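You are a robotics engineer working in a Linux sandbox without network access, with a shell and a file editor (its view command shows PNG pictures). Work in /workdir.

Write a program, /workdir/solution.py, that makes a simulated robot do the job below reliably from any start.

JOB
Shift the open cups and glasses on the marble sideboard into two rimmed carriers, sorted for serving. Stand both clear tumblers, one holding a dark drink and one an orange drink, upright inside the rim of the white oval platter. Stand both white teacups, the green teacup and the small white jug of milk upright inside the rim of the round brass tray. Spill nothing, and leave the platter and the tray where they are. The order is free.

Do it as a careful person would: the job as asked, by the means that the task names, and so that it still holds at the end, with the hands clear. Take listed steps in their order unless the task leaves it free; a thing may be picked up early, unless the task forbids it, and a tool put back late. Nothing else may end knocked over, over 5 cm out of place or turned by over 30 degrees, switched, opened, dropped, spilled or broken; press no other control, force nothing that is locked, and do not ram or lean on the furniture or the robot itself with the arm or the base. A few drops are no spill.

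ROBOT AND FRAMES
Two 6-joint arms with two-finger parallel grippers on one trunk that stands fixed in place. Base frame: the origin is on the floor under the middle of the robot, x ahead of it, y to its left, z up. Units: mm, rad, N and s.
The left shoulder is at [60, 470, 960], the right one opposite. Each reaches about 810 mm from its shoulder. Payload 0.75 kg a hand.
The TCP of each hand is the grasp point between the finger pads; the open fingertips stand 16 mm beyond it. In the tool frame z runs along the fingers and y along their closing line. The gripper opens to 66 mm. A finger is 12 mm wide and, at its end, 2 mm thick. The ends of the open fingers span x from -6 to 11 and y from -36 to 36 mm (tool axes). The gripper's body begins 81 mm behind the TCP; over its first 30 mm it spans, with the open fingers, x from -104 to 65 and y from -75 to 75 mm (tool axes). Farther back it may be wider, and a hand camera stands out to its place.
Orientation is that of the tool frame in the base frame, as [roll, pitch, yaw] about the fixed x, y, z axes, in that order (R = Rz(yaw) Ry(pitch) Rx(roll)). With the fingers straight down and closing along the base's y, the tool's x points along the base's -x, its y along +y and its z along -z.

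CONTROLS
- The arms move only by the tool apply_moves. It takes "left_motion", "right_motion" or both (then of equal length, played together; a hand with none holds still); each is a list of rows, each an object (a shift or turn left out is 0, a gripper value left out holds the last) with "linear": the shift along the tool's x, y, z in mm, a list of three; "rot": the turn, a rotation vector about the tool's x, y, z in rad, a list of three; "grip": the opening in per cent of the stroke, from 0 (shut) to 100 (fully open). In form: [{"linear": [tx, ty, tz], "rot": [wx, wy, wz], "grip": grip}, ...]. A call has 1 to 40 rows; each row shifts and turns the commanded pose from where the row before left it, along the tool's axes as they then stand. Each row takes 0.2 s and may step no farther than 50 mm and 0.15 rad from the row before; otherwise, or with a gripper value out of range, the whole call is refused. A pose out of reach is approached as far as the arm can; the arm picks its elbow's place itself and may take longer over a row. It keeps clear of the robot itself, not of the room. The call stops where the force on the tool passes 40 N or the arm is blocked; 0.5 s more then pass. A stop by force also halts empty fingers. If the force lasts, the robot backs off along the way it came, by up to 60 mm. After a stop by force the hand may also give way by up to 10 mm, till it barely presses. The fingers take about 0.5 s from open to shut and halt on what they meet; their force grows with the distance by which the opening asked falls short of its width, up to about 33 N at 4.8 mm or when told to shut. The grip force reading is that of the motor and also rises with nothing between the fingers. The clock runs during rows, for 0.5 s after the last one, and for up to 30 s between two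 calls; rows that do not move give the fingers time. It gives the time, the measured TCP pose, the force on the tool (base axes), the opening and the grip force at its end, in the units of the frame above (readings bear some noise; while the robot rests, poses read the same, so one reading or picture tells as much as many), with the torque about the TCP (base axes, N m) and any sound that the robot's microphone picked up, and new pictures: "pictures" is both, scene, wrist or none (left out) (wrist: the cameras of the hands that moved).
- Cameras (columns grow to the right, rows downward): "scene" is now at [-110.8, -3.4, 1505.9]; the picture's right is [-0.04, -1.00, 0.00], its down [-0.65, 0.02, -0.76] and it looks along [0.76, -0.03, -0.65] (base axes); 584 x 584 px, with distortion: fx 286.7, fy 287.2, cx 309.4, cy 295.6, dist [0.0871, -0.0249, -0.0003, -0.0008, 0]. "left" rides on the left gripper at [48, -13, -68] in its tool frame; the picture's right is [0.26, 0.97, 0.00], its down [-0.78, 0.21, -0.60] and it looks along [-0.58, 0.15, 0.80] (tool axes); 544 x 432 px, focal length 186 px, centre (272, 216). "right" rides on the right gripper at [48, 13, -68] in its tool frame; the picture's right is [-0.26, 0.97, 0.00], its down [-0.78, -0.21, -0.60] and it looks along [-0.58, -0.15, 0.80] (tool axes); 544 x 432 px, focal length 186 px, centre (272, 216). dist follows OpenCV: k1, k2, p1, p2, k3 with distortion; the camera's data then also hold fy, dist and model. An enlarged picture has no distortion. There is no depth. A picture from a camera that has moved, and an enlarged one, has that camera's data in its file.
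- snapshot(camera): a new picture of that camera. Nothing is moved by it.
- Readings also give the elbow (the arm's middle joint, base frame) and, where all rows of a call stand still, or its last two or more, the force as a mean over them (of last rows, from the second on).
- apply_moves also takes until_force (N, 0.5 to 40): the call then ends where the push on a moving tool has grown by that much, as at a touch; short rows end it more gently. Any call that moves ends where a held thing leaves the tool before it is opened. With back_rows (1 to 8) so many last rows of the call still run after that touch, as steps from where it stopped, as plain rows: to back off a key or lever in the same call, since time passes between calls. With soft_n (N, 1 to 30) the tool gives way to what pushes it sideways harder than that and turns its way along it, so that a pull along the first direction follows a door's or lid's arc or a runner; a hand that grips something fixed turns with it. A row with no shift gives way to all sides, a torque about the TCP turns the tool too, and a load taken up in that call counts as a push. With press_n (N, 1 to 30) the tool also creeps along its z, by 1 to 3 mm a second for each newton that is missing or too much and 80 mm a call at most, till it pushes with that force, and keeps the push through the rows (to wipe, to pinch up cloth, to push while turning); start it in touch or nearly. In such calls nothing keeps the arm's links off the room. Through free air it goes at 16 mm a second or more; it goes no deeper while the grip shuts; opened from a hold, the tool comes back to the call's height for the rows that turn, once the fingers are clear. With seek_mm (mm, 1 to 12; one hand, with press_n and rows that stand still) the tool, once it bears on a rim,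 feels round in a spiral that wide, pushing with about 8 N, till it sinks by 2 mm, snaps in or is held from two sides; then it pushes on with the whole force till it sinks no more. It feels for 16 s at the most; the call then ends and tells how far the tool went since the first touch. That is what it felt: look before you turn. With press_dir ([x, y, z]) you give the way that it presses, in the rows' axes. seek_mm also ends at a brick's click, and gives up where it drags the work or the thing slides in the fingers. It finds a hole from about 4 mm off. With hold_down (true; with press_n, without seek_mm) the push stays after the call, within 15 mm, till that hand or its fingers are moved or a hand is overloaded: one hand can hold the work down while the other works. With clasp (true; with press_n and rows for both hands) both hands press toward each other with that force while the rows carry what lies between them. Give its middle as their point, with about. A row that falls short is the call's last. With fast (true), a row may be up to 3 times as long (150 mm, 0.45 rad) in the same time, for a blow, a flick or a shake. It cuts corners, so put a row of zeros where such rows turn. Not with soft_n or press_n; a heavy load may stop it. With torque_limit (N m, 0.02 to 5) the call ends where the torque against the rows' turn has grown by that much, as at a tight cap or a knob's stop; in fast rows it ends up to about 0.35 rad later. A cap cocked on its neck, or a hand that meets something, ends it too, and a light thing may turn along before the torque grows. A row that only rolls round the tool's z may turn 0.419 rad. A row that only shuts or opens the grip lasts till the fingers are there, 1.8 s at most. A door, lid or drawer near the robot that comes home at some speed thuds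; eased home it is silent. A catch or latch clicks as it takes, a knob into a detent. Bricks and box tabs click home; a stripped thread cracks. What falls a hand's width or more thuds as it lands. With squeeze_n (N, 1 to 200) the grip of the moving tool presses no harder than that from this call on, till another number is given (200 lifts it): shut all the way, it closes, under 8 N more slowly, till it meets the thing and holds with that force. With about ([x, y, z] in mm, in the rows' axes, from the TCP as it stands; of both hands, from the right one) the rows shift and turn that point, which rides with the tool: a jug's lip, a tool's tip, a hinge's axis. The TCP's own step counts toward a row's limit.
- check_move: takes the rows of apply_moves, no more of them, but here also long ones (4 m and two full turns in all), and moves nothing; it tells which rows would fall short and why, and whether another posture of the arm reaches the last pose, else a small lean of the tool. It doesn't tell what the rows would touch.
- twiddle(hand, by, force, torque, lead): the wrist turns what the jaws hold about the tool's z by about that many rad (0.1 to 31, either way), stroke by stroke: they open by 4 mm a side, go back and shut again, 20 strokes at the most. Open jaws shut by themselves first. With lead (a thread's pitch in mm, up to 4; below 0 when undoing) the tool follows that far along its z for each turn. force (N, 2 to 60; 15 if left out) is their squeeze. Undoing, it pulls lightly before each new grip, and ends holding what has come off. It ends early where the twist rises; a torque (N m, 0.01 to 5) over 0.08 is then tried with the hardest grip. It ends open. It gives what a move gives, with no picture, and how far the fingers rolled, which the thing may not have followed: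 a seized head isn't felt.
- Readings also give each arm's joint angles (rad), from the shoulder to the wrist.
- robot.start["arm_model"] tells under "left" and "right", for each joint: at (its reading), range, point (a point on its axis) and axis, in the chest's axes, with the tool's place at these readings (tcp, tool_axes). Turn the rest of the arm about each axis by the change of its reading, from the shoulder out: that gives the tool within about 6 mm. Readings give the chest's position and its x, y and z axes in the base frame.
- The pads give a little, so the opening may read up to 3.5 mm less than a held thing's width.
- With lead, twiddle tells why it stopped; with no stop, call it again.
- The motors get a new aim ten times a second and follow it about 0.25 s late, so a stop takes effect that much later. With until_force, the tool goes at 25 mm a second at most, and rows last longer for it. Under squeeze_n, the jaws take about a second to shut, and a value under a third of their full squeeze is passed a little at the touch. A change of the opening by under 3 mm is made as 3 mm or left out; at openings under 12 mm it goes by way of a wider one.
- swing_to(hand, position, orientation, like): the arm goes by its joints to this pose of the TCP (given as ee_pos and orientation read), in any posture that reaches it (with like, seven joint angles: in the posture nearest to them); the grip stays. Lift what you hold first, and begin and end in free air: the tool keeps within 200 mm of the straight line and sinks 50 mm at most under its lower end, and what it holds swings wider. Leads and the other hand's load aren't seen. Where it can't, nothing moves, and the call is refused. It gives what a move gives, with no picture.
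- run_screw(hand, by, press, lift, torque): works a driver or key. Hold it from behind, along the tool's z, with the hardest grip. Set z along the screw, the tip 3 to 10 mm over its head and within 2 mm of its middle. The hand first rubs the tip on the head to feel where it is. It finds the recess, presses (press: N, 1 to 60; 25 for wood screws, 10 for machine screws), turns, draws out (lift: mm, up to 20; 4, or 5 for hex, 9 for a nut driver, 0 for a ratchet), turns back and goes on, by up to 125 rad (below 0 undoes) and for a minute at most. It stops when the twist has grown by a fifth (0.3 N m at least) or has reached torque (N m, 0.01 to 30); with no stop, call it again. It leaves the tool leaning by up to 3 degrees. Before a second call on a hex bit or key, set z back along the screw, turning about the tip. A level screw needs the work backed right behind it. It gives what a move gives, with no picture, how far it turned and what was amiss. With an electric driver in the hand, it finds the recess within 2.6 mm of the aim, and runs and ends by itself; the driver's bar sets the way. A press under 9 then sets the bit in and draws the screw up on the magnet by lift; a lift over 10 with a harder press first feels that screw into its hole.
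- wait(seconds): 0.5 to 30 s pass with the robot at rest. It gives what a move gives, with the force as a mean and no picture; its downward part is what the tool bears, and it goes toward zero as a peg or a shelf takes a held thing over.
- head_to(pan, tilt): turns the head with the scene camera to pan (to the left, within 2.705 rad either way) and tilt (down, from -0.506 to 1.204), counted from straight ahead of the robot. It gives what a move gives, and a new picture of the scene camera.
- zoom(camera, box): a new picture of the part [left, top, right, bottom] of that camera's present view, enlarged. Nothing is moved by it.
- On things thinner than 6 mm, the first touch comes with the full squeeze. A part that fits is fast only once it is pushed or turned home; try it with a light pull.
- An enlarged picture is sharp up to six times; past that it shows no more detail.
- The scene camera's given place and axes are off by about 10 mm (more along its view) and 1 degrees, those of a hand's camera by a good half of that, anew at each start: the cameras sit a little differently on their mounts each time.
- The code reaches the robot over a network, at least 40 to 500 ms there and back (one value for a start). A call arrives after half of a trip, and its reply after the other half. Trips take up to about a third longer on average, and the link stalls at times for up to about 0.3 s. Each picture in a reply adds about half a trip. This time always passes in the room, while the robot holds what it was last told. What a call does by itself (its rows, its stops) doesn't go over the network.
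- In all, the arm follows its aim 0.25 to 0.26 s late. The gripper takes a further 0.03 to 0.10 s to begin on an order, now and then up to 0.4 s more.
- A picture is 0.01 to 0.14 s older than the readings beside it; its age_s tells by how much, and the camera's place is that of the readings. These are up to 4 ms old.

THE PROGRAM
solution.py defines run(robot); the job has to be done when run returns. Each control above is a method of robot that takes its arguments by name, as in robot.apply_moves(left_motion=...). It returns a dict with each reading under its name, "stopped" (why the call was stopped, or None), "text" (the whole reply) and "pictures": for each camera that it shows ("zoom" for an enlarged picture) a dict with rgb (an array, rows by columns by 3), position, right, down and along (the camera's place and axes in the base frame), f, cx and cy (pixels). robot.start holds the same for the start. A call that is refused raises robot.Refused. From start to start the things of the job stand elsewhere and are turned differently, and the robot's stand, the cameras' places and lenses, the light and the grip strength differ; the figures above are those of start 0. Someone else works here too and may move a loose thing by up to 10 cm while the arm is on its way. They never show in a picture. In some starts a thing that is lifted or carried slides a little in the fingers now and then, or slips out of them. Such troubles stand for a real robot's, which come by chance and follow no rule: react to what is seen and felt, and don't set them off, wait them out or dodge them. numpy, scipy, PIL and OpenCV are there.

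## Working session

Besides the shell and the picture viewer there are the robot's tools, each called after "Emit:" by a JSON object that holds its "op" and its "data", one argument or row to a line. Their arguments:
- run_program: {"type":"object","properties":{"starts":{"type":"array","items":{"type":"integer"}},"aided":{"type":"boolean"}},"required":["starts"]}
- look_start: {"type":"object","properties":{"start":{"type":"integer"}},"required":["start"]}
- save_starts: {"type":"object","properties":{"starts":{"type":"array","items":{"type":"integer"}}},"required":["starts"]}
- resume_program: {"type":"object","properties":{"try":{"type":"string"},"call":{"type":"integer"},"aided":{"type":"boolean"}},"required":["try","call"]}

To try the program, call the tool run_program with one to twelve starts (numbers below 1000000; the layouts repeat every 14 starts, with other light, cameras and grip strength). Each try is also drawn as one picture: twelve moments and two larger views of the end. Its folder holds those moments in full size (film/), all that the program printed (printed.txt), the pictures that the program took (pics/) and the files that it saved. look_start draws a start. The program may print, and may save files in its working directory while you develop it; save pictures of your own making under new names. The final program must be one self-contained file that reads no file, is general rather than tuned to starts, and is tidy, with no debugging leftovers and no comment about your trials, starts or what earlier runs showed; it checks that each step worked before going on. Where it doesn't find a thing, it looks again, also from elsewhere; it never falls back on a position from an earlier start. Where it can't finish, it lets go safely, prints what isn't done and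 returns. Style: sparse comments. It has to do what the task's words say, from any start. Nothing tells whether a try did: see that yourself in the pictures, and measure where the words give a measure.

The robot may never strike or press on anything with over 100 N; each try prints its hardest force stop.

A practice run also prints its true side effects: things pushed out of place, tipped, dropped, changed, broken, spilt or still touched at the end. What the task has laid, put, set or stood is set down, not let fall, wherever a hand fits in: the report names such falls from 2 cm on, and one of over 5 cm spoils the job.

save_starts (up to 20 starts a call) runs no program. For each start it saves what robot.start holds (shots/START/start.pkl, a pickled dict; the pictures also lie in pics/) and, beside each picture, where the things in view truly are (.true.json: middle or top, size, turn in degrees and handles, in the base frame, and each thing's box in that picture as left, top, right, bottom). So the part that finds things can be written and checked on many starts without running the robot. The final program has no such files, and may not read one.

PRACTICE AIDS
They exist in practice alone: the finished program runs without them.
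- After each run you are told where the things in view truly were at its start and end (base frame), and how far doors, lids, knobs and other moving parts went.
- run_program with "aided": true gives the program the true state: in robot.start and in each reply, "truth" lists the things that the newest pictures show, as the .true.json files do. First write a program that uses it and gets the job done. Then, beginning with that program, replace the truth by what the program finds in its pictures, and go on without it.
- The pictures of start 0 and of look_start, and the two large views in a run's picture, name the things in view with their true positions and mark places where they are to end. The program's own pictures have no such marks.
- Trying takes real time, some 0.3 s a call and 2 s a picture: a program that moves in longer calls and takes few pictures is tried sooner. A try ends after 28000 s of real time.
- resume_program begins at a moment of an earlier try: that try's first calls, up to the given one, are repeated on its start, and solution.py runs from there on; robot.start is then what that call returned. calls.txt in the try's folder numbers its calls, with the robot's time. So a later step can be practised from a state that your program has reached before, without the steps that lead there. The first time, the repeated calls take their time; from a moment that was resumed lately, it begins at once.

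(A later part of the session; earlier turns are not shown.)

View /tmp/m.png

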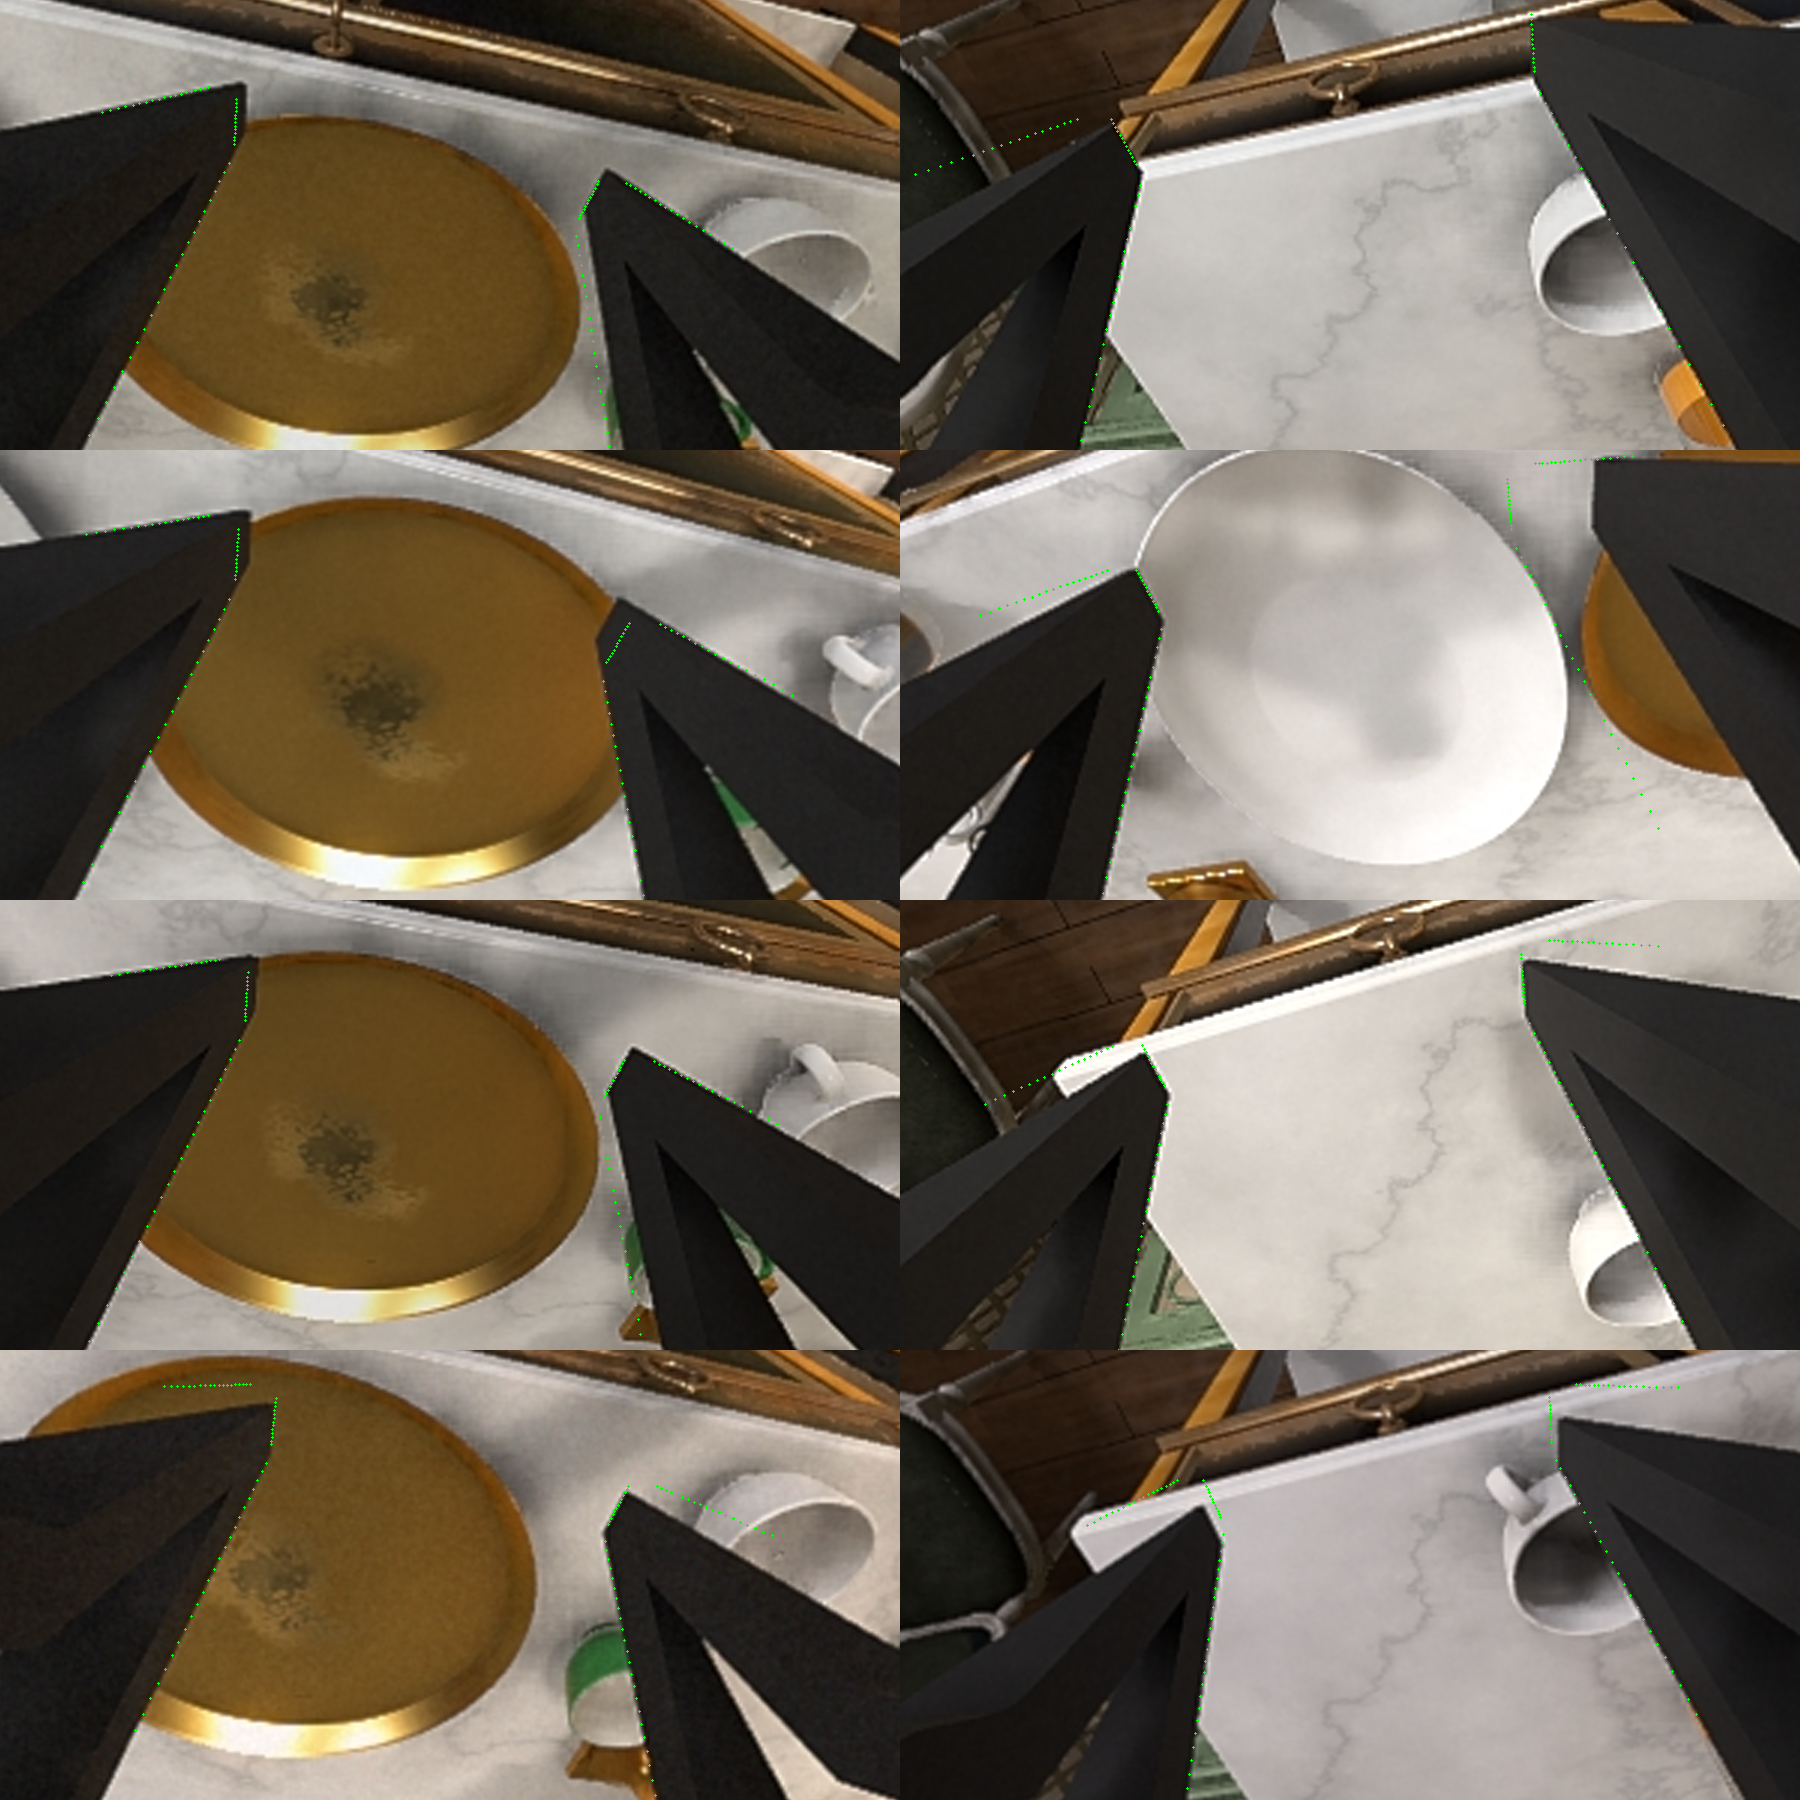

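```bash
cd /workdir && ls -la . src runs && cat base.py kin.py dev.py
```

```text
.:
total 220
drwxr-xr-x  7 agent agent   4096 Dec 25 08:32 .
drwxr-xr-x 22 root  root    4096 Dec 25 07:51 ..
-rw-r--r--  1 agent agent   2058 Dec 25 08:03 base.py
-rw-r--r--  1 agent agent    528 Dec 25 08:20 cupS.pkl
-rw-r--r--  1 agent agent   1925 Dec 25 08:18 dev.py
-rw-r--r--  1 agent agent   1186 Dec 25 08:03 e1.py
-rw-r--r--  1 agent agent    590 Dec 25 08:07 e2.py
-rw-r--r--  1 agent agent   1734 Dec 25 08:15 e3.py
-rw-r--r--  1 agent agent   1333 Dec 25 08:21 e4.py
-rw-r--r--  1 agent agent   2506 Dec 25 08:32 fingerfit.py
-rw-r--r--  1 agent agent 133584 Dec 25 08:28 fric.pkl
-rw-r--r--  1 agent agent    824 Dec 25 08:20 jugS.pkl
-rw-r--r--  1 agent agent   1004 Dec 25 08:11 kin.py
-rw-r--r--  1 agent agent    645 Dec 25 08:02 mont.py
drwxr-xr-x  2 agent agent   4096 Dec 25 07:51 pics
-rw-r--r--  1 agent agent    740 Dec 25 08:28 plot.py
drwxr-xr-x  9 agent agent   4096 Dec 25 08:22 runs
-rw-r--r--  1 agent agent   3905 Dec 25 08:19 shapefit.py
drwxr-xr-x 16 agent agent   4096 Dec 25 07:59 shots
-rw-r--r--  1 agent agent    626 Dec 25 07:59 show_layouts.py
-rw-r--r--  1 agent agent   3391 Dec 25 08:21 solution.py
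drwxr-xr-x  2 agent agent   4096 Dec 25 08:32 src
drwxr-xr-x  3 agent agent   4096 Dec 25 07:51 start0

runs:
total 36
drwxr-xr-x 9 agent agent 4096 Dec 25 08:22 .
drwxr-xr-x 7 agent agent 4096 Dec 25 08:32 ..
drwxr-xr-x 4 agent agent 4096 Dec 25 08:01 002_start0
drwxr-xr-x 4 agent agent 4096 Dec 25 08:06 003_start0
drwxr-xr-x 4 agent agent 4096 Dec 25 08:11 004_start0
drwxr-xr-x 4 agent agent 4096 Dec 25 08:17 005_start0
drwxr-xr-x 4 agent agent 4096 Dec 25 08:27 006_start0
drwxr-xr-x 4 agent agent 4096 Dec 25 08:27 006_start14
drwxr-xr-x 4 agent agent 4096 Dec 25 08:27 006_start28

src:
total 28
drwxr-xr-x 2 agent agent  4096 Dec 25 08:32 .
drwxr-xr-x 7 agent agent  4096 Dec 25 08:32 ..
-rw-r--r-- 1 agent agent  1525 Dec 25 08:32 a_head.py
-rw-r--r-- 1 agent agent 12458 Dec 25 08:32 b_vision.py
import numpy as np, json, pickle
from scipy.spatial.transform import Rotation as Rot
np.set_printoptions(precision=1,suppress=True,linewidth=200)
def pose(r,h): return np.array(r[h+'_ee_pos'],float), Rot.from_euler('xyz',r[h+'_orientation']).as_matrix()
DOWN=np.diag([-1.,1,-1])
def ori(yaw,tilt,flip=False):
    R=Rot.from_euler('z',yaw,degrees=True).as_matrix()@Rot.from_euler('y',-tilt,degrees=True).as_matrix()@DOWN
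    return R@np.diag([-1,-1,1]) if flip else R
def rows(p0,R0,p1,R1,step=30,astep=0.12,grip=None):
    w=Rot.from_matrix(R0.T@R1).as_rotvec()
    n=int(max(1,np.ceil(np.linalg.norm(p1-p0)/step),np.ceil(np.linalg.norm(w)/astep)))
    out=[];R=R0
    for i in range(n):
        d={'linear':(R.T@(p1-p0)/n).tolist(),'rot':(w/n).tolist()}
        if grip is not None: d['grip']=grip
        out.append(d);R=R@Rot.from_rotvec(w/n).as_matrix()
    return out
class A:
    def __init__(s,robot):
        s.robot=robot;s.r=robot.start;s.cmd={h:pose(s.r,h) for h in('left','right')}
    def go(s,h,p,R,step=30,astep=0.12,grip=None,**kw):
        p=np.array(p,float)
        rw=rows(*s.cmd[h],p,R,step,astep,grip)
        for i in range(0,len(rw),40):
            s.r=s.robot.apply_moves(**{h+'_motion':rw[i:i+40]},**kw)
        s.cmd[h]=(p,R)
        q,Q=pose(s.r,h)
        print(h,'cmd',p,'err',q-p,'rot',np.degrees(Rot.from_matrix(Q@R.T).as_rotvec()),'F',s.r[h+'_force'],'open',s.r[h+'_opening'],s.r[h+'_gripper_force'],'stop',s.r['stopped'],'t',s.r['clock'])
        return s.r
def proj(c,P):
    d=np.atleast_2d(P)-c['position'];z=d@c['along'];x=d@c['right']/z;y=d@c['down']/z
    if 'dist' in c:
        k1,k2,p1,p2,k3=c['dist'];r2=x*x+y*y;g=1+k1*r2+k2*r2*r2+k3*r2**3
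        x,y=x*g+2*p1*x*y+p2*(r2+2*x*x),y*g+p1*(r2+2*y*y)+2*p2*x*y
    return np.stack([c['cx']+c['f']*x,c['cy']+c.get('fy',c['f'])*y],-1)
def zoom_at(robot,cam,name,P,half):
    u,v=proj(cam,P)[0];H,W=cam['rgb'].shape[:2]
    hv=half*H/W
    u=np.clip(u,half,W-half);v=np.clip(v,hv,H-hv)
    return robot.zoom(camera=name,box=[int(u-half),int(v-hv),int(u+half),int(v+hv)])
import numpy as np
from scipy.spatial.transform import Rotation as Rot
class Kin:
    def __init__(s,m,chest=np.array([0,0,960.])):
        s.at=np.array(m['at']);s.pt=np.array(m['point'])+chest;s.ax=np.array(m['axis']);s.tcp=np.array(m['tcp'])+chest
        s.R=np.array(m['tool_axes']).T; s.rng=np.array(m['range'])
    def fk(s,q):
        R=np.eye(3);t=np.zeros(3);P=[];A=[]
        for i in range(7):
            P.append(R@s.pt[i]+t);A.append(R@s.ax[i])
            if i==2: continue
            Q=Rot.from_rotvec(s.ax[i]*(q[i]-s.at[i])).as_matrix()
            t=t+R@(s.pt[i]-Q@s.pt[i]);R=R@Q
        return R@s.tcp+t,R@s.R,np.array(P),np.array(A)
    def ik(s,p,R,q):
        q=np.array(q,float)
        for it in range(50):
            x,Q,P,A=s.fk(q)
            e=np.r_[p-x,200*Rot.from_matrix(R@Q.T).as_rotvec()]
            if np.abs(e).max()<1e-3: break
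            J=np.r_[np.cross(A,x-P).T,200*A.T]
            q+=J.T@np.linalg.solve(J@J.T+1*np.eye(6),e)
        return q,np.abs(e).max()
import numpy as np, json, cv2, glob, pickle
from scipy.spatial.transform import Rotation as Rot
from scipy.ndimage import map_coordinates
np.set_printoptions(precision=2,suppress=True,linewidth=200)
def load(f):
    c=json.load(open(f[:-4]+'.json'))
    for k in ('position','right','down','along','dist'):
        if k in c: c[k]=np.array(c[k],float)
    c['rgb']=cv2.imread(f)[:,:,::-1].copy();return c
def adjust(c,d):
    c=dict(c);R=Rot.from_rotvec(np.radians(d[3:6])).as_matrix()
    c['position']=c['position']+d[:3]
    for k in('right','down','along'): c[k]=R@c[k]
    return c
def proj(c,P):
    d=np.atleast_2d(P)-c['position'];z=d@c['along'];x=d@c['right']/z;y=d@c['down']/z
    if 'dist' in c:
        k1,k2,p1,p2,k3=c['dist'];r2=x*x+y*y;g=1+k1*r2+k2*r2*r2+k3*r2**3
        x,y=x*g+2*p1*x*y+p2*(r2+2*x*x),y*g+p1*(r2+2*y*y)+2*p2*x*y
    return np.stack([c['cx']+c['f']*x,c['cy']+c.get('fy',c['f'])*y],-1)
def ray(c,uv):
    uv=np.atleast_2d(uv);d=c['along']+np.outer((uv[:,0]-c['cx'])/c['f'],c['right'])+np.outer((uv[:,1]-c['cy'])/c['f'],c['down']);return d
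def hit(c,uv,z):
    d=ray(c,uv);return c['position']+d*((z-c['position'][2])/d[:,2])[:,None]
def circ(c,r,z,n=90):
    a=np.linspace(0,2*np.pi,n,endpoint=False);return np.c_[c[0]+r*np.cos(a),c[1]+r*np.sin(a),np.full(n,z)]
def draw(c,curves,s=2,crop=None):
    im=cv2.resize(c['rgb'],None,fx=s,fy=s,interpolation=cv2.INTER_CUBIC)
    for P,col in curves:
        for u,v in proj(c,P):
            if abs(u)<5000 and abs(v)<5000: cv2.circle(im,(int(round((u+.5)*s-.5)),int(round((v+.5)*s-.5))),1,col,-1)
    return im
def save(ims,f,cols=2):
    h=max(i.shape[0] for i in ims);w=max(i.shape[1] for i in ims)
    W=np.zeros((h*((len(ims)+cols-1)//cols),w*cols,3),np.uint8)
    for k,i in enumerate(ims):
        if i.ndim==2: i=np.dstack([i]*3)
        W[h*(k//cols):h*(k//cols)+i.shape[0],w*(k%cols):w*(k%cols)+i.shape[1]]=i
    cv2.imwrite(f,W[:,:,::-1])
```

```bash
cd /workdir && cat src/a_head.py src/b_vision.py && cat fingerfit.py && cat show_layouts.py
```

```text
"""Shift two tumblers onto the platter, and three teacups and the milk jug onto the brass tray.

All vessels are wider than the gripper, so each is pinched by its wall at the rim. Edge models of
the vessels and carriers are fitted to enlarged pictures: the head camera maps the sideboard and
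guides the setting down, the hand camera guides the grasp and shows how the vessel hangs.
"""
import cv2
import numpy as np
from scipy.interpolate import CubicSpline, PchipInterpolator
from scipy.ndimage import map_coordinates, maximum_filter
from scipy.spatial.transform import Rotation

TOP = 930.0
UP = np.array([0.0, 0.0, 1.0])
DEG = np.pi / 180


def unit(v):
    return v / np.maximum(np.linalg.norm(v, axis=-1, keepdims=True), 1e-9)


def turn(rotvec):
    return Rotation.from_rotvec(rotvec).as_matrix()


def rotvec(R):
    return Rotation.from_matrix(R).as_rotvec()


def about(axis, angle):
    """Rotation matrices about a coordinate axis, for one angle or an array of them."""
    c, s = np.cos(angle), np.sin(angle)
    R = np.zeros(np.shape(angle) + (3, 3))
    i, j = (axis + 1) % 3, (axis + 2) % 3
    R[..., axis, axis] = 1
    R[..., i, i] = R[..., j, j] = c
    R[..., j, i], R[..., i, j] = s, -s
    return R


def wrap(angle):
    return (angle + np.pi) % (2 * np.pi) - np.pi


def heading(R):
    return np.arctan2(R[1, 0], R[0, 0])


def lean(R):
    return np.arccos(np.clip(R[2, 2], -1, 1))


def polar(r, angle, z=0.0):
    return np.stack(np.broadcast_arrays(r * np.cos(angle), r * np.sin(angle), z), -1)


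# ---------------------------------------------------------------- shapes

class Vessel:
    """A wall turned about z, a rounded lip, perhaps a spout towards -x and a handle towards +x."""

    def __init__(self, name, wall, lip, spout=(0, 0), handle=None, inner=()):
        self.name, self.spout, self.inner = name, spout, inner
        z, r = np.array(wall, float).T
        self.wall = PchipInterpolator(z, r)
        self.height, self.radius, self.foot = z[-1], r.max(), r[0]
        self.lip_r, self.lip_z, self.lip_half = lip
        self.handle = None
        if handle:
            knots, self.handle_half = handle
            u, z = np.array(knots, float).T
            self.handle = CubicSpline(np.linspace(0, 1, len(u)), np.c_[u, 0 * u, z])

    def lip(self, a):
        bulge = np.exp(-(wrap(a - np.pi) / 0.5) ** 2)
        return polar(self.lip_r + self.spout[0] * bulge, a, self.lip_z + self.spout[1] * bulge)

    def hidden(self, P, eye, margin):
        z = np.linspace(0, self.height, 40)
        t = (z - P[:, 2:]) / (eye[2] - P[:, 2:] + 1e-6)
        xy = P[:, None, :2] + t[..., None] * (eye[:2] - P[:, None, :2])
        return ((t > 0) & (t < 1) & (np.hypot(xy[..., 0], xy[..., 1]) < self.wall(z) - margin)).any(1)

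    def lip_edges(self, eye):
        a = np.arange(0, 2 * np.pi, 4.5 / self.lip_r)
        P, T = self.lip(a), unit(self.lip(a + 0.01) - self.lip(a - 0.01))
        n = unit(np.cross(T, P - eye))
        n = np.r_[n, -n]
        keep = n[:, 2] > (-2 if self.inner else -0.3)
        return (np.r_[P, P] + self.lip_half * n)[keep], np.r_[T, T][keep]

    def wall_edges(self, eye):
        facing, far = np.arctan2(eye[1], eye[0]), np.hypot(eye[0], eye[1]) + 1e-6
        z = np.arange(1, self.height - (16 if self.spout[0] else 4), 0.1)
        r, slope = self.wall(z), self.wall(z, 1)
        cos = (r + slope * (eye[2] - z)) / far
        z, r, slope, cos = (v[np.abs(cos) < 1] for v in (z, r, slope, cos))
        a = facing + np.linspace(-1.3, 1.3, int(self.foot * 0.7))
        P, T = [polar(self.foot, a, 0.5)], [polar(1, a + np.pi / 2)]
        for side in (-1, 1) if len(z) else ():
            a = facing + side * np.arccos(cos)
            Q = polar(r, a, z)
            along = np.r_[0, np.linalg.norm(np.diff(Q, axis=0), axis=1).cumsum()]
            pick = np.unique(along // 3.5, return_index=True)[1]
            P.append(Q[pick])
            T.append(unit(np.cross(polar(1, a, -slope), Q - eye))[pick])
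        P, T = np.concatenate(P), np.concatenate(T)
        keep = ~self.hidden(P, eye, 0.5)
        return P[keep], T[keep]

    def drink_edges(self, eye):
        r, low, high = self.inner
        facing, cos = np.arctan2(eye[1], eye[0]), min(1, r / np.hypot(eye[0], eye[1]))
        z = np.arange(low, high, 4.0)
        P = np.concatenate([polar(r, facing + side * np.arccos(cos), z) for side in (-1, 1)])
        return P, np.tile(UP, (len(P), 1))

    def handle_edges(self, eye):
        t = np.linspace(0, 1, int(self.handle(0.5)[0] / 3))
        C, T = self.handle(t), unit(self.handle(t, 1))
        n = self.handle_half * unit(np.cross(T, C - eye))
        P, T = np.r_[C + n, C - n], np.r_[T, T]
        keep = ~self.hidden(P, eye, -1) & (np.hypot(P[:, 0], P[:, 1]) > self.wall(P[:, 2]) + 3)
        return P[keep], T[keep]

    def edges(self, eye, handle=True):
        parts = [self.lip_edges(eye), self.wall_edges(eye)]
        if self.inner:
            parts.append(self.drink_edges(eye))
        if self.handle is not None and handle:
            parts.append(self.handle_edges(eye))
        return tuple(np.concatenate(v) for v in zip(*parts))


class Carrier:
    def __init__(self, name, axes, height, floor_axes, floor):
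        self.name, self.axes, self.height = name, np.array(axes), height
        self.floor_axes, self.floor = np.array(floor_axes), floor

    def edges(self, eye, handle=True):
        a = np.linspace(0, 2 * np.pi, 160, endpoint=False)
        scale = np.r_[self.axes, 1]
        return polar(1, a, self.height - 0.8) * scale, unit(polar(1, a + np.pi / 2) * scale)


CUP = Vessel('teacup',
             [(0, 21.3), (4, 21.5), (7, 24.5), (12, 28.7), (20, 34.6), (30, 39.2), (45, 41.5), (62, 43)],
             (41.7, 60.7, 1.3),
             handle=([(42.6, 49), (54.4, 52.3), (63, 44), (60.5, 32.8), (49, 24.7), (36.8, 19.9)], 4.2))
JUG = Vessel('milk jug',
             [(0, 27.4), (4, 29), (10, 30.8), (20, 34.3), (32, 37.5), (45, 36.8), (60, 33.5), (75, 30.3),
              (86, 29.3), (99, 30.5)],
             (29.3, 98, 1.3), spout=(5, 1),
             handle=([(24, 84.5), (41.6, 87.2), (62.9, 80.8), (71.5, 61.8), (64, 44.3), (52, 32.7),
                      (36.4, 25.4)], 5.0))
TUMBLER = Vessel('tumbler', [(0, 37.5), (4, 38.5), (92, 39.5)], (38.3, 90.7, 1.2), inner=(36, 14, 42))
TRAY = Carrier('brass tray', (165.0, 165.0), 25, (140.0, 140.0), 3)
PLATTER = Carrier('platter', (180.0, 123.0), 28, (95.0, 66.0), 6)


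# ---------------------------------------------------------------- pictures

class View:
    """An undistorted picture with its camera and a map of its oriented edges."""

    def __init__(self, picture, eye=None, axes=None):
        self.rgb = picture['rgb']
        self.eye = np.array(picture['position'], float) if eye is None else eye
        self.axes = camera_axes(picture) if axes is None else axes
        self.f, self.centre = picture['f'], np.array([picture['cx'], picture['cy']]) - 0.5
        self.free = np.ones(self.rgb.shape[:2], np.uint8)
        self.log = np.log(self.rgb.astype(np.float32) + 25)
        self.field, self.floor = edge_field(self.log, 1.2)

    def project(self, P):
        d = (P - self.eye) @ self.axes
        return self.centre + self.f * d[..., :2] / np.maximum(d[..., 2:], 1.0)

    def scale(self, p):
        return self.f / max((p - self.eye) @ self.axes[:, 2], 20.0)

    def shows(self, uv):
        return self.sample(self.free, uv, 0) > 0

    @staticmethod
    def sample(image, uv, order=1):
        return map_coordinates(image, [uv[..., 1], uv[..., 0]], order=order)

    def trace(self, P, T):
        """Pixels and edge normals of model edges, and which of them are in sight."""
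        uv = self.project(P)
        t = unit(self.project(P + 0.1 * T) - uv)
        return uv, np.stack([-t[..., 1], t[..., 0]], -1), self.shows(uv)

    def profile(self, uv, normal, offsets):
        """Edge energy across each model edge, less the energy along it."""
        at = uv[:, None] + offsets[:, None] * normal[:, None]
        cos2, sin2 = normal[:, :1] ** 2 - normal[:, 1:] ** 2, 2 * normal[:, :1] * normal[:, 1:]
        a, b, total = (self.sample(channel, at) for channel in self.field)
        return (4 * (a * cos2 + b * sin2) - 3 * total).clip(0)

    def nearest_edges(self, uv, normal, reach):
        offsets = np.arange(-reach - 1, reach + 1.01, 0.5)
        e = self.profile(uv, normal, offsets)
        before, here, after = e[:, :-2], e[:, 1:-1], e[:, 2:]
        strength = here / (here + self.floor) * ((here >= before) & (here > after))
        rank = strength * here ** 0.1 * np.exp(-(offsets[1:-1] / reach) ** 2)
        i, j = np.arange(len(uv)), rank.argmax(1)
        bend = np.maximum(2 * here - before - after, 1e-12)[i, j]
        shift = np.clip(0.25 * (after - before)[i, j] / bend, -0.25, 0.25)
        return offsets[1:-1][j] + shift, strength[i, j]

    def support(self, P, T, slack=1.5):
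        """Edge evidence, from 0 to 1, at each model edge point that is in sight."""
        uv, normal, seen = self.trace(P, T)
        offset, strength = self.nearest_edges(uv[seen], normal[seen], 2 * slack)
        return strength * np.exp(-(offset / slack) ** 4 / 2)

    def colour(self, P):
        uv = self.project(P)
        uv = uv[self.shows(uv)]
        return np.stack([self.sample(self.rgb[..., k], uv, 0) for k in range(3)], -1).astype(float)

    def from_above(self, image, z, low, high, step):
        """The picture laid on a level plane: rows along x, columns along y."""
        x, y = np.meshgrid(np.arange(low[0], high[0], step), np.arange(low[1], high[1], step), indexing='ij')
        uv = self.project(np.stack([x, y, np.full_like(x, z)], -1)).astype(np.float32)
        return cv2.remap(image, uv[..., 0], uv[..., 1], cv2.INTER_LINEAR, borderMode=cv2.BORDER_REPLICATE), uv


def camera_axes(picture):
    return Rotation.from_matrix(np.array([picture[k] for k in ('right', 'down', 'along')]).T).as_matrix()


def edge_field(image, sigma):
    image = cv2.GaussianBlur(image, (0, 0), sigma)
    gx, gy = cv2.Sobel(image, cv2.CV_32F, 1, 0) / 8, cv2.Sobel(image, cv2.CV_32F, 0, 1) / 8
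    xx, yy, xy = (gx * gx).mean(2), (gy * gy).mean(2), (gx * gy).mean(2)
    return (xx - yy, 2 * xy, xx + yy), float(np.clip(4 * np.percentile(xx + yy, 35), 8e-6, 1e-4))


def ring_places(view, axes, z, low, high, scales, count, yaws=(0.0,)):
    """The likeliest places of a level ring of known size, as (score, middle, yaw)."""
    step, pad = max(axes) / 100 + 0.9, 1.15 * max(axes)
    low, high = np.array(low[:2]) - pad, np.array(high[:2]) + pad
    blur = max(0.45 * step * view.scale(np.r_[(low + high) / 2, z]), 0.5)
    flat, uv = view.from_above(cv2.GaussianBlur(view.log, (0, 0), blur), z, low, high, step)
    (a, b, total), floor = edge_field(flat, 0.7)
    weight = view.shows(uv) / (total + 2 * floor)
    a, b = (cv2.GaussianBlur((v * weight).astype(np.float32), (0, 0), 0.9) for v in (a, b))
    half, t = int(pad / step), np.linspace(0, 2 * np.pi, 720, endpoint=False)
    tries = [(s, yaw) for s in scales for yaw in yaws]
    maps = []
    for s, yaw in tries:
        cell = np.round(polar(s, t) * np.r_[axes, 0] @ about(2, yaw).T / step).astype(int) + half
        normal = np.arctan2(np.sin(t) * axes[0], np.cos(t) * axes[1]) + yaw
        score = 0
        for field, value in ((a, -np.cos(2 * normal)), (b, np.sin(2 * normal))):
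            kernel = np.zeros((2 * half + 1,) * 2, np.float32)
            np.add.at(kernel, (cell[:, 0], cell[:, 1]), value / len(t))
            score = score + cv2.filter2D(field, -1, kernel)
        maps.append(score[half:-half, half:-half])
    best, which = np.max(maps, 0), np.argmax(maps, 0)
    peaks = np.argwhere(best == maximum_filter(best, int(10 / step) * 2 + 1))
    places = []
    for i, j in sorted(peaks, key=lambda ij: -best[tuple(ij)])[:count]:
        s, yaw = tries[which[i, j]]
        on_plane = np.r_[low + step * (np.array([i, j]) + half), z]
        places.append((float(best[i, j]), view.eye + (on_plane - view.eye) / s, yaw))
    return places


def placed_edges(view, edges, p, R):
    P, T = edges(R.T @ (view.eye - p))
    return P @ R.T + p, T @ R.T


def fit_pose(view, edges, p, R, spread, reaches, pivot=0.0, upright=None):
    """Draw model edges onto the picture's edges. spread: how far each of six freedoms may stray."""
    stiff = 1 / np.asarray(spread, float) ** 2
    start, start_R = p + pivot * R[:, 2], R if upright is None else upright
    for reach in reaches:
        middle = p + pivot * R[:, 2]
        reach = max(reach * view.scale(middle), 1.5)
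        P, T = placed_edges(view, edges, p, R)
        uv, normal, seen = view.trace(P, T)
        if seen.sum() < 12:
            break
        P, uv, normal = P[seen], uv[seen], normal[seen]
        offset, strength = view.nearest_edges(uv, normal, reach)
        g = np.stack([((view.project(P + 0.01 * e) - uv) * normal).sum(1) / 0.01 for e in np.eye(3)], 1)
        J = np.c_[g, np.cross(P - middle, g)]
        strayed = np.r_[middle - start, rotvec(R @ start_R.T)]
        step = np.zeros(6)
        for _ in range(4):
            w = strength / (1 + ((offset - J @ step) / (0.4 * reach)) ** 2) ** 2 / (0.7 * reach) ** 2
            step = np.linalg.solve(J.T @ (J * w[:, None]) + np.diag(stiff), J.T @ (w * offset) - stiff * strayed)
        R = turn(step[3:]) @ R
        p = middle + step[:3] - pivot * R[:, 2]
    return p, R


def handle_votes(view, shape, p, R, yaws):
    """For each heading, how well the picture bears out a handle (and spout) there; 0 where it is hidden."""
    votes = []
    slack = max(1.5, 1.2 * view.scale(p))
    for yaw in yaws:
        Q = R @ about(2, yaw - heading(R))
        vote = (view.support(*placed_edges(view, shape.handle_edges, p, Q), slack) - 0.3).sum()
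        if shape.spout[0]:
            vote += 0.5 * view.support(*placed_edges(view, shape.lip_edges, p, Q), slack).sum()
        votes.append(vote)
    return np.array(votes)
exec(open('src/a_head.py').read()+open('src/b_vision.py').read())
from dev import load,save
import pickle
np.set_printoptions(precision=2,suppress=True,linewidth=200)
def fedges(x,g,L=50):
    x0,x1,tz,th,sa,sb,sc,sd=x
    P=[];T=[]
    for s in(-1,1):
        for a,d,ts in (([x1,s*(g+th),tz],[sa,s*sb,-1],np.arange(2,L*.6,1.5)),([x1,s*g,tz],[-1,0,0],np.arange(1.5,10.6,.75)),([x0,s*g,tz],[-sc,s*sd,-1],np.arange(2,L,2.))):
            P.append(np.array(a)+np.outer(ts,d));T.append(np.tile(unit(np.array(d,float)),(len(ts),1)))
    return np.concatenate(P),np.concatenate(T)
V=[]
for s in range(14):
    st=pickle.load(open(f'shots/{s}/start.pkl','rb'))
    for h in('left','right'):
        c=st['pictures'][h];R=Rotation.from_euler('xyz',st[h+'_orientation']).as_matrix();p=np.array(st[h+'_ee_pos'])
        V.append(View(c,R.T@(c['position']-p),R.T@camera_axes(c)))
print(V[0].eye,V[1].eye,V[0].axes.T)
x=np.array([-3.5,8.5,16,2,.37,.33,.37,.07]);x0=x.copy()
D=[]
for v in V:
    P,T=fedges(x,33,35);best=None
    gr=np.stack(np.meshgrid(*[np.arange(-10,10.1,1.5)]*3),-1).reshape(-1,3)
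    uv,n,_=v.trace(P[None]+gr[:,None],T[None]);ins=np.array([[4,-38,4],[4,38,4]])
    g=cv2.GaussianBlur(v.log.mean(2),(0,0),1)
    sc=np.minimum(np.abs(v.sample(g,uv+2*n)-v.sample(g,uv-2*n)),.7).mean(1)
    D.append(np.r_[gr[sc.argmax()],0,0,0])
D=np.array(D)
sp=np.array([4,4,4,.01,.01,.01])
for reach in (4,4,3,3,2,2,2,1.5,1.5):
    N=8+6*len(V);H=np.diag(1/np.r_[[2,2,.3,1,.1,.1,.1,.1],np.tile(sp,len(V))]**2);z=np.r_[x,D.ravel()];b=H@(np.r_[x0,0*D.ravel()]-z)
    for i,v in enumerate(V):
        def f(z):
            P,T=fedges(z[:8],33);d=z[8+6*i:14+6*i];return v.trace(P@turn(d[3:]).T+d[:3],T)
        uv,n,seen=f(z);o,w=v.nearest_edges(uv,n,reach);w=w/(1+(o/(.4*reach))**2)**2/(.5*reach)**2
        idx=list(range(8))+list(range(8+6*i,14+6*i));J=[]
        for j in idx:
            y=z.copy();y[j]+=1e-3;J.append(((f(y)[0]-uv)*n).sum(1)/1e-3)
        J=np.array(J).T;H[np.ix_(idx,idx)]+=J.T@(J*w[:,None]);b[idx]+=J.T@(w*o)
    z+=np.linalg.solve(H,b);x=z[:8];D=z[8:].reshape(-1,6)
print(x);D[:,3:]/=DEG;print(D[::2].T,D[1::2].T,D.std(0),D[::2].mean(0),D[1::2].mean(0),sep='\n');D[:,3:]*=DEG
ims=[]
for v,d in list(zip(V,D))[:8]:
    im=cv2.resize(v.rgb,None,fx=3,fy=3,interpolation=cv2.INTER_CUBIC);P,T=fedges(x,33)
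    for u in v.project(P@turn(d[3:]).T+d[:3]): cv2.circle(im,tuple(np.round((u+.5)*3-.5).astype(int).tolist()),1,(0,255,0),-1)
    ims.append(im[450:900,380:1280])
save(ims,'/tmp/m.png',2)
import json,pickle,glob,sys
for s in range(14):
    th={}
    for c in ['scene','left','right']:
        for t in json.load(open(f'shots/{s}/pics/000_{c}.true.json'))['things']:
            if 'silk' in t['name'] or 'drawer' in t['name']: continue
            th[(t['name'],tuple(t.get('centre',t.get('top'))))]=t
    d=pickle.load(open(f'shots/{s}/start.pkl','rb'))
    print('---',s,d['left_ee_pos'],d['right_ee_pos'],d['head pan, tilt'],d['chest position'],d['pictures']['scene']['position'],d['pictures']['scene']['f'])
    for k,t in sorted(th.items()):
        print('   ',k,t.get('size'),t.get('yaw'),t.get('handles'))
```

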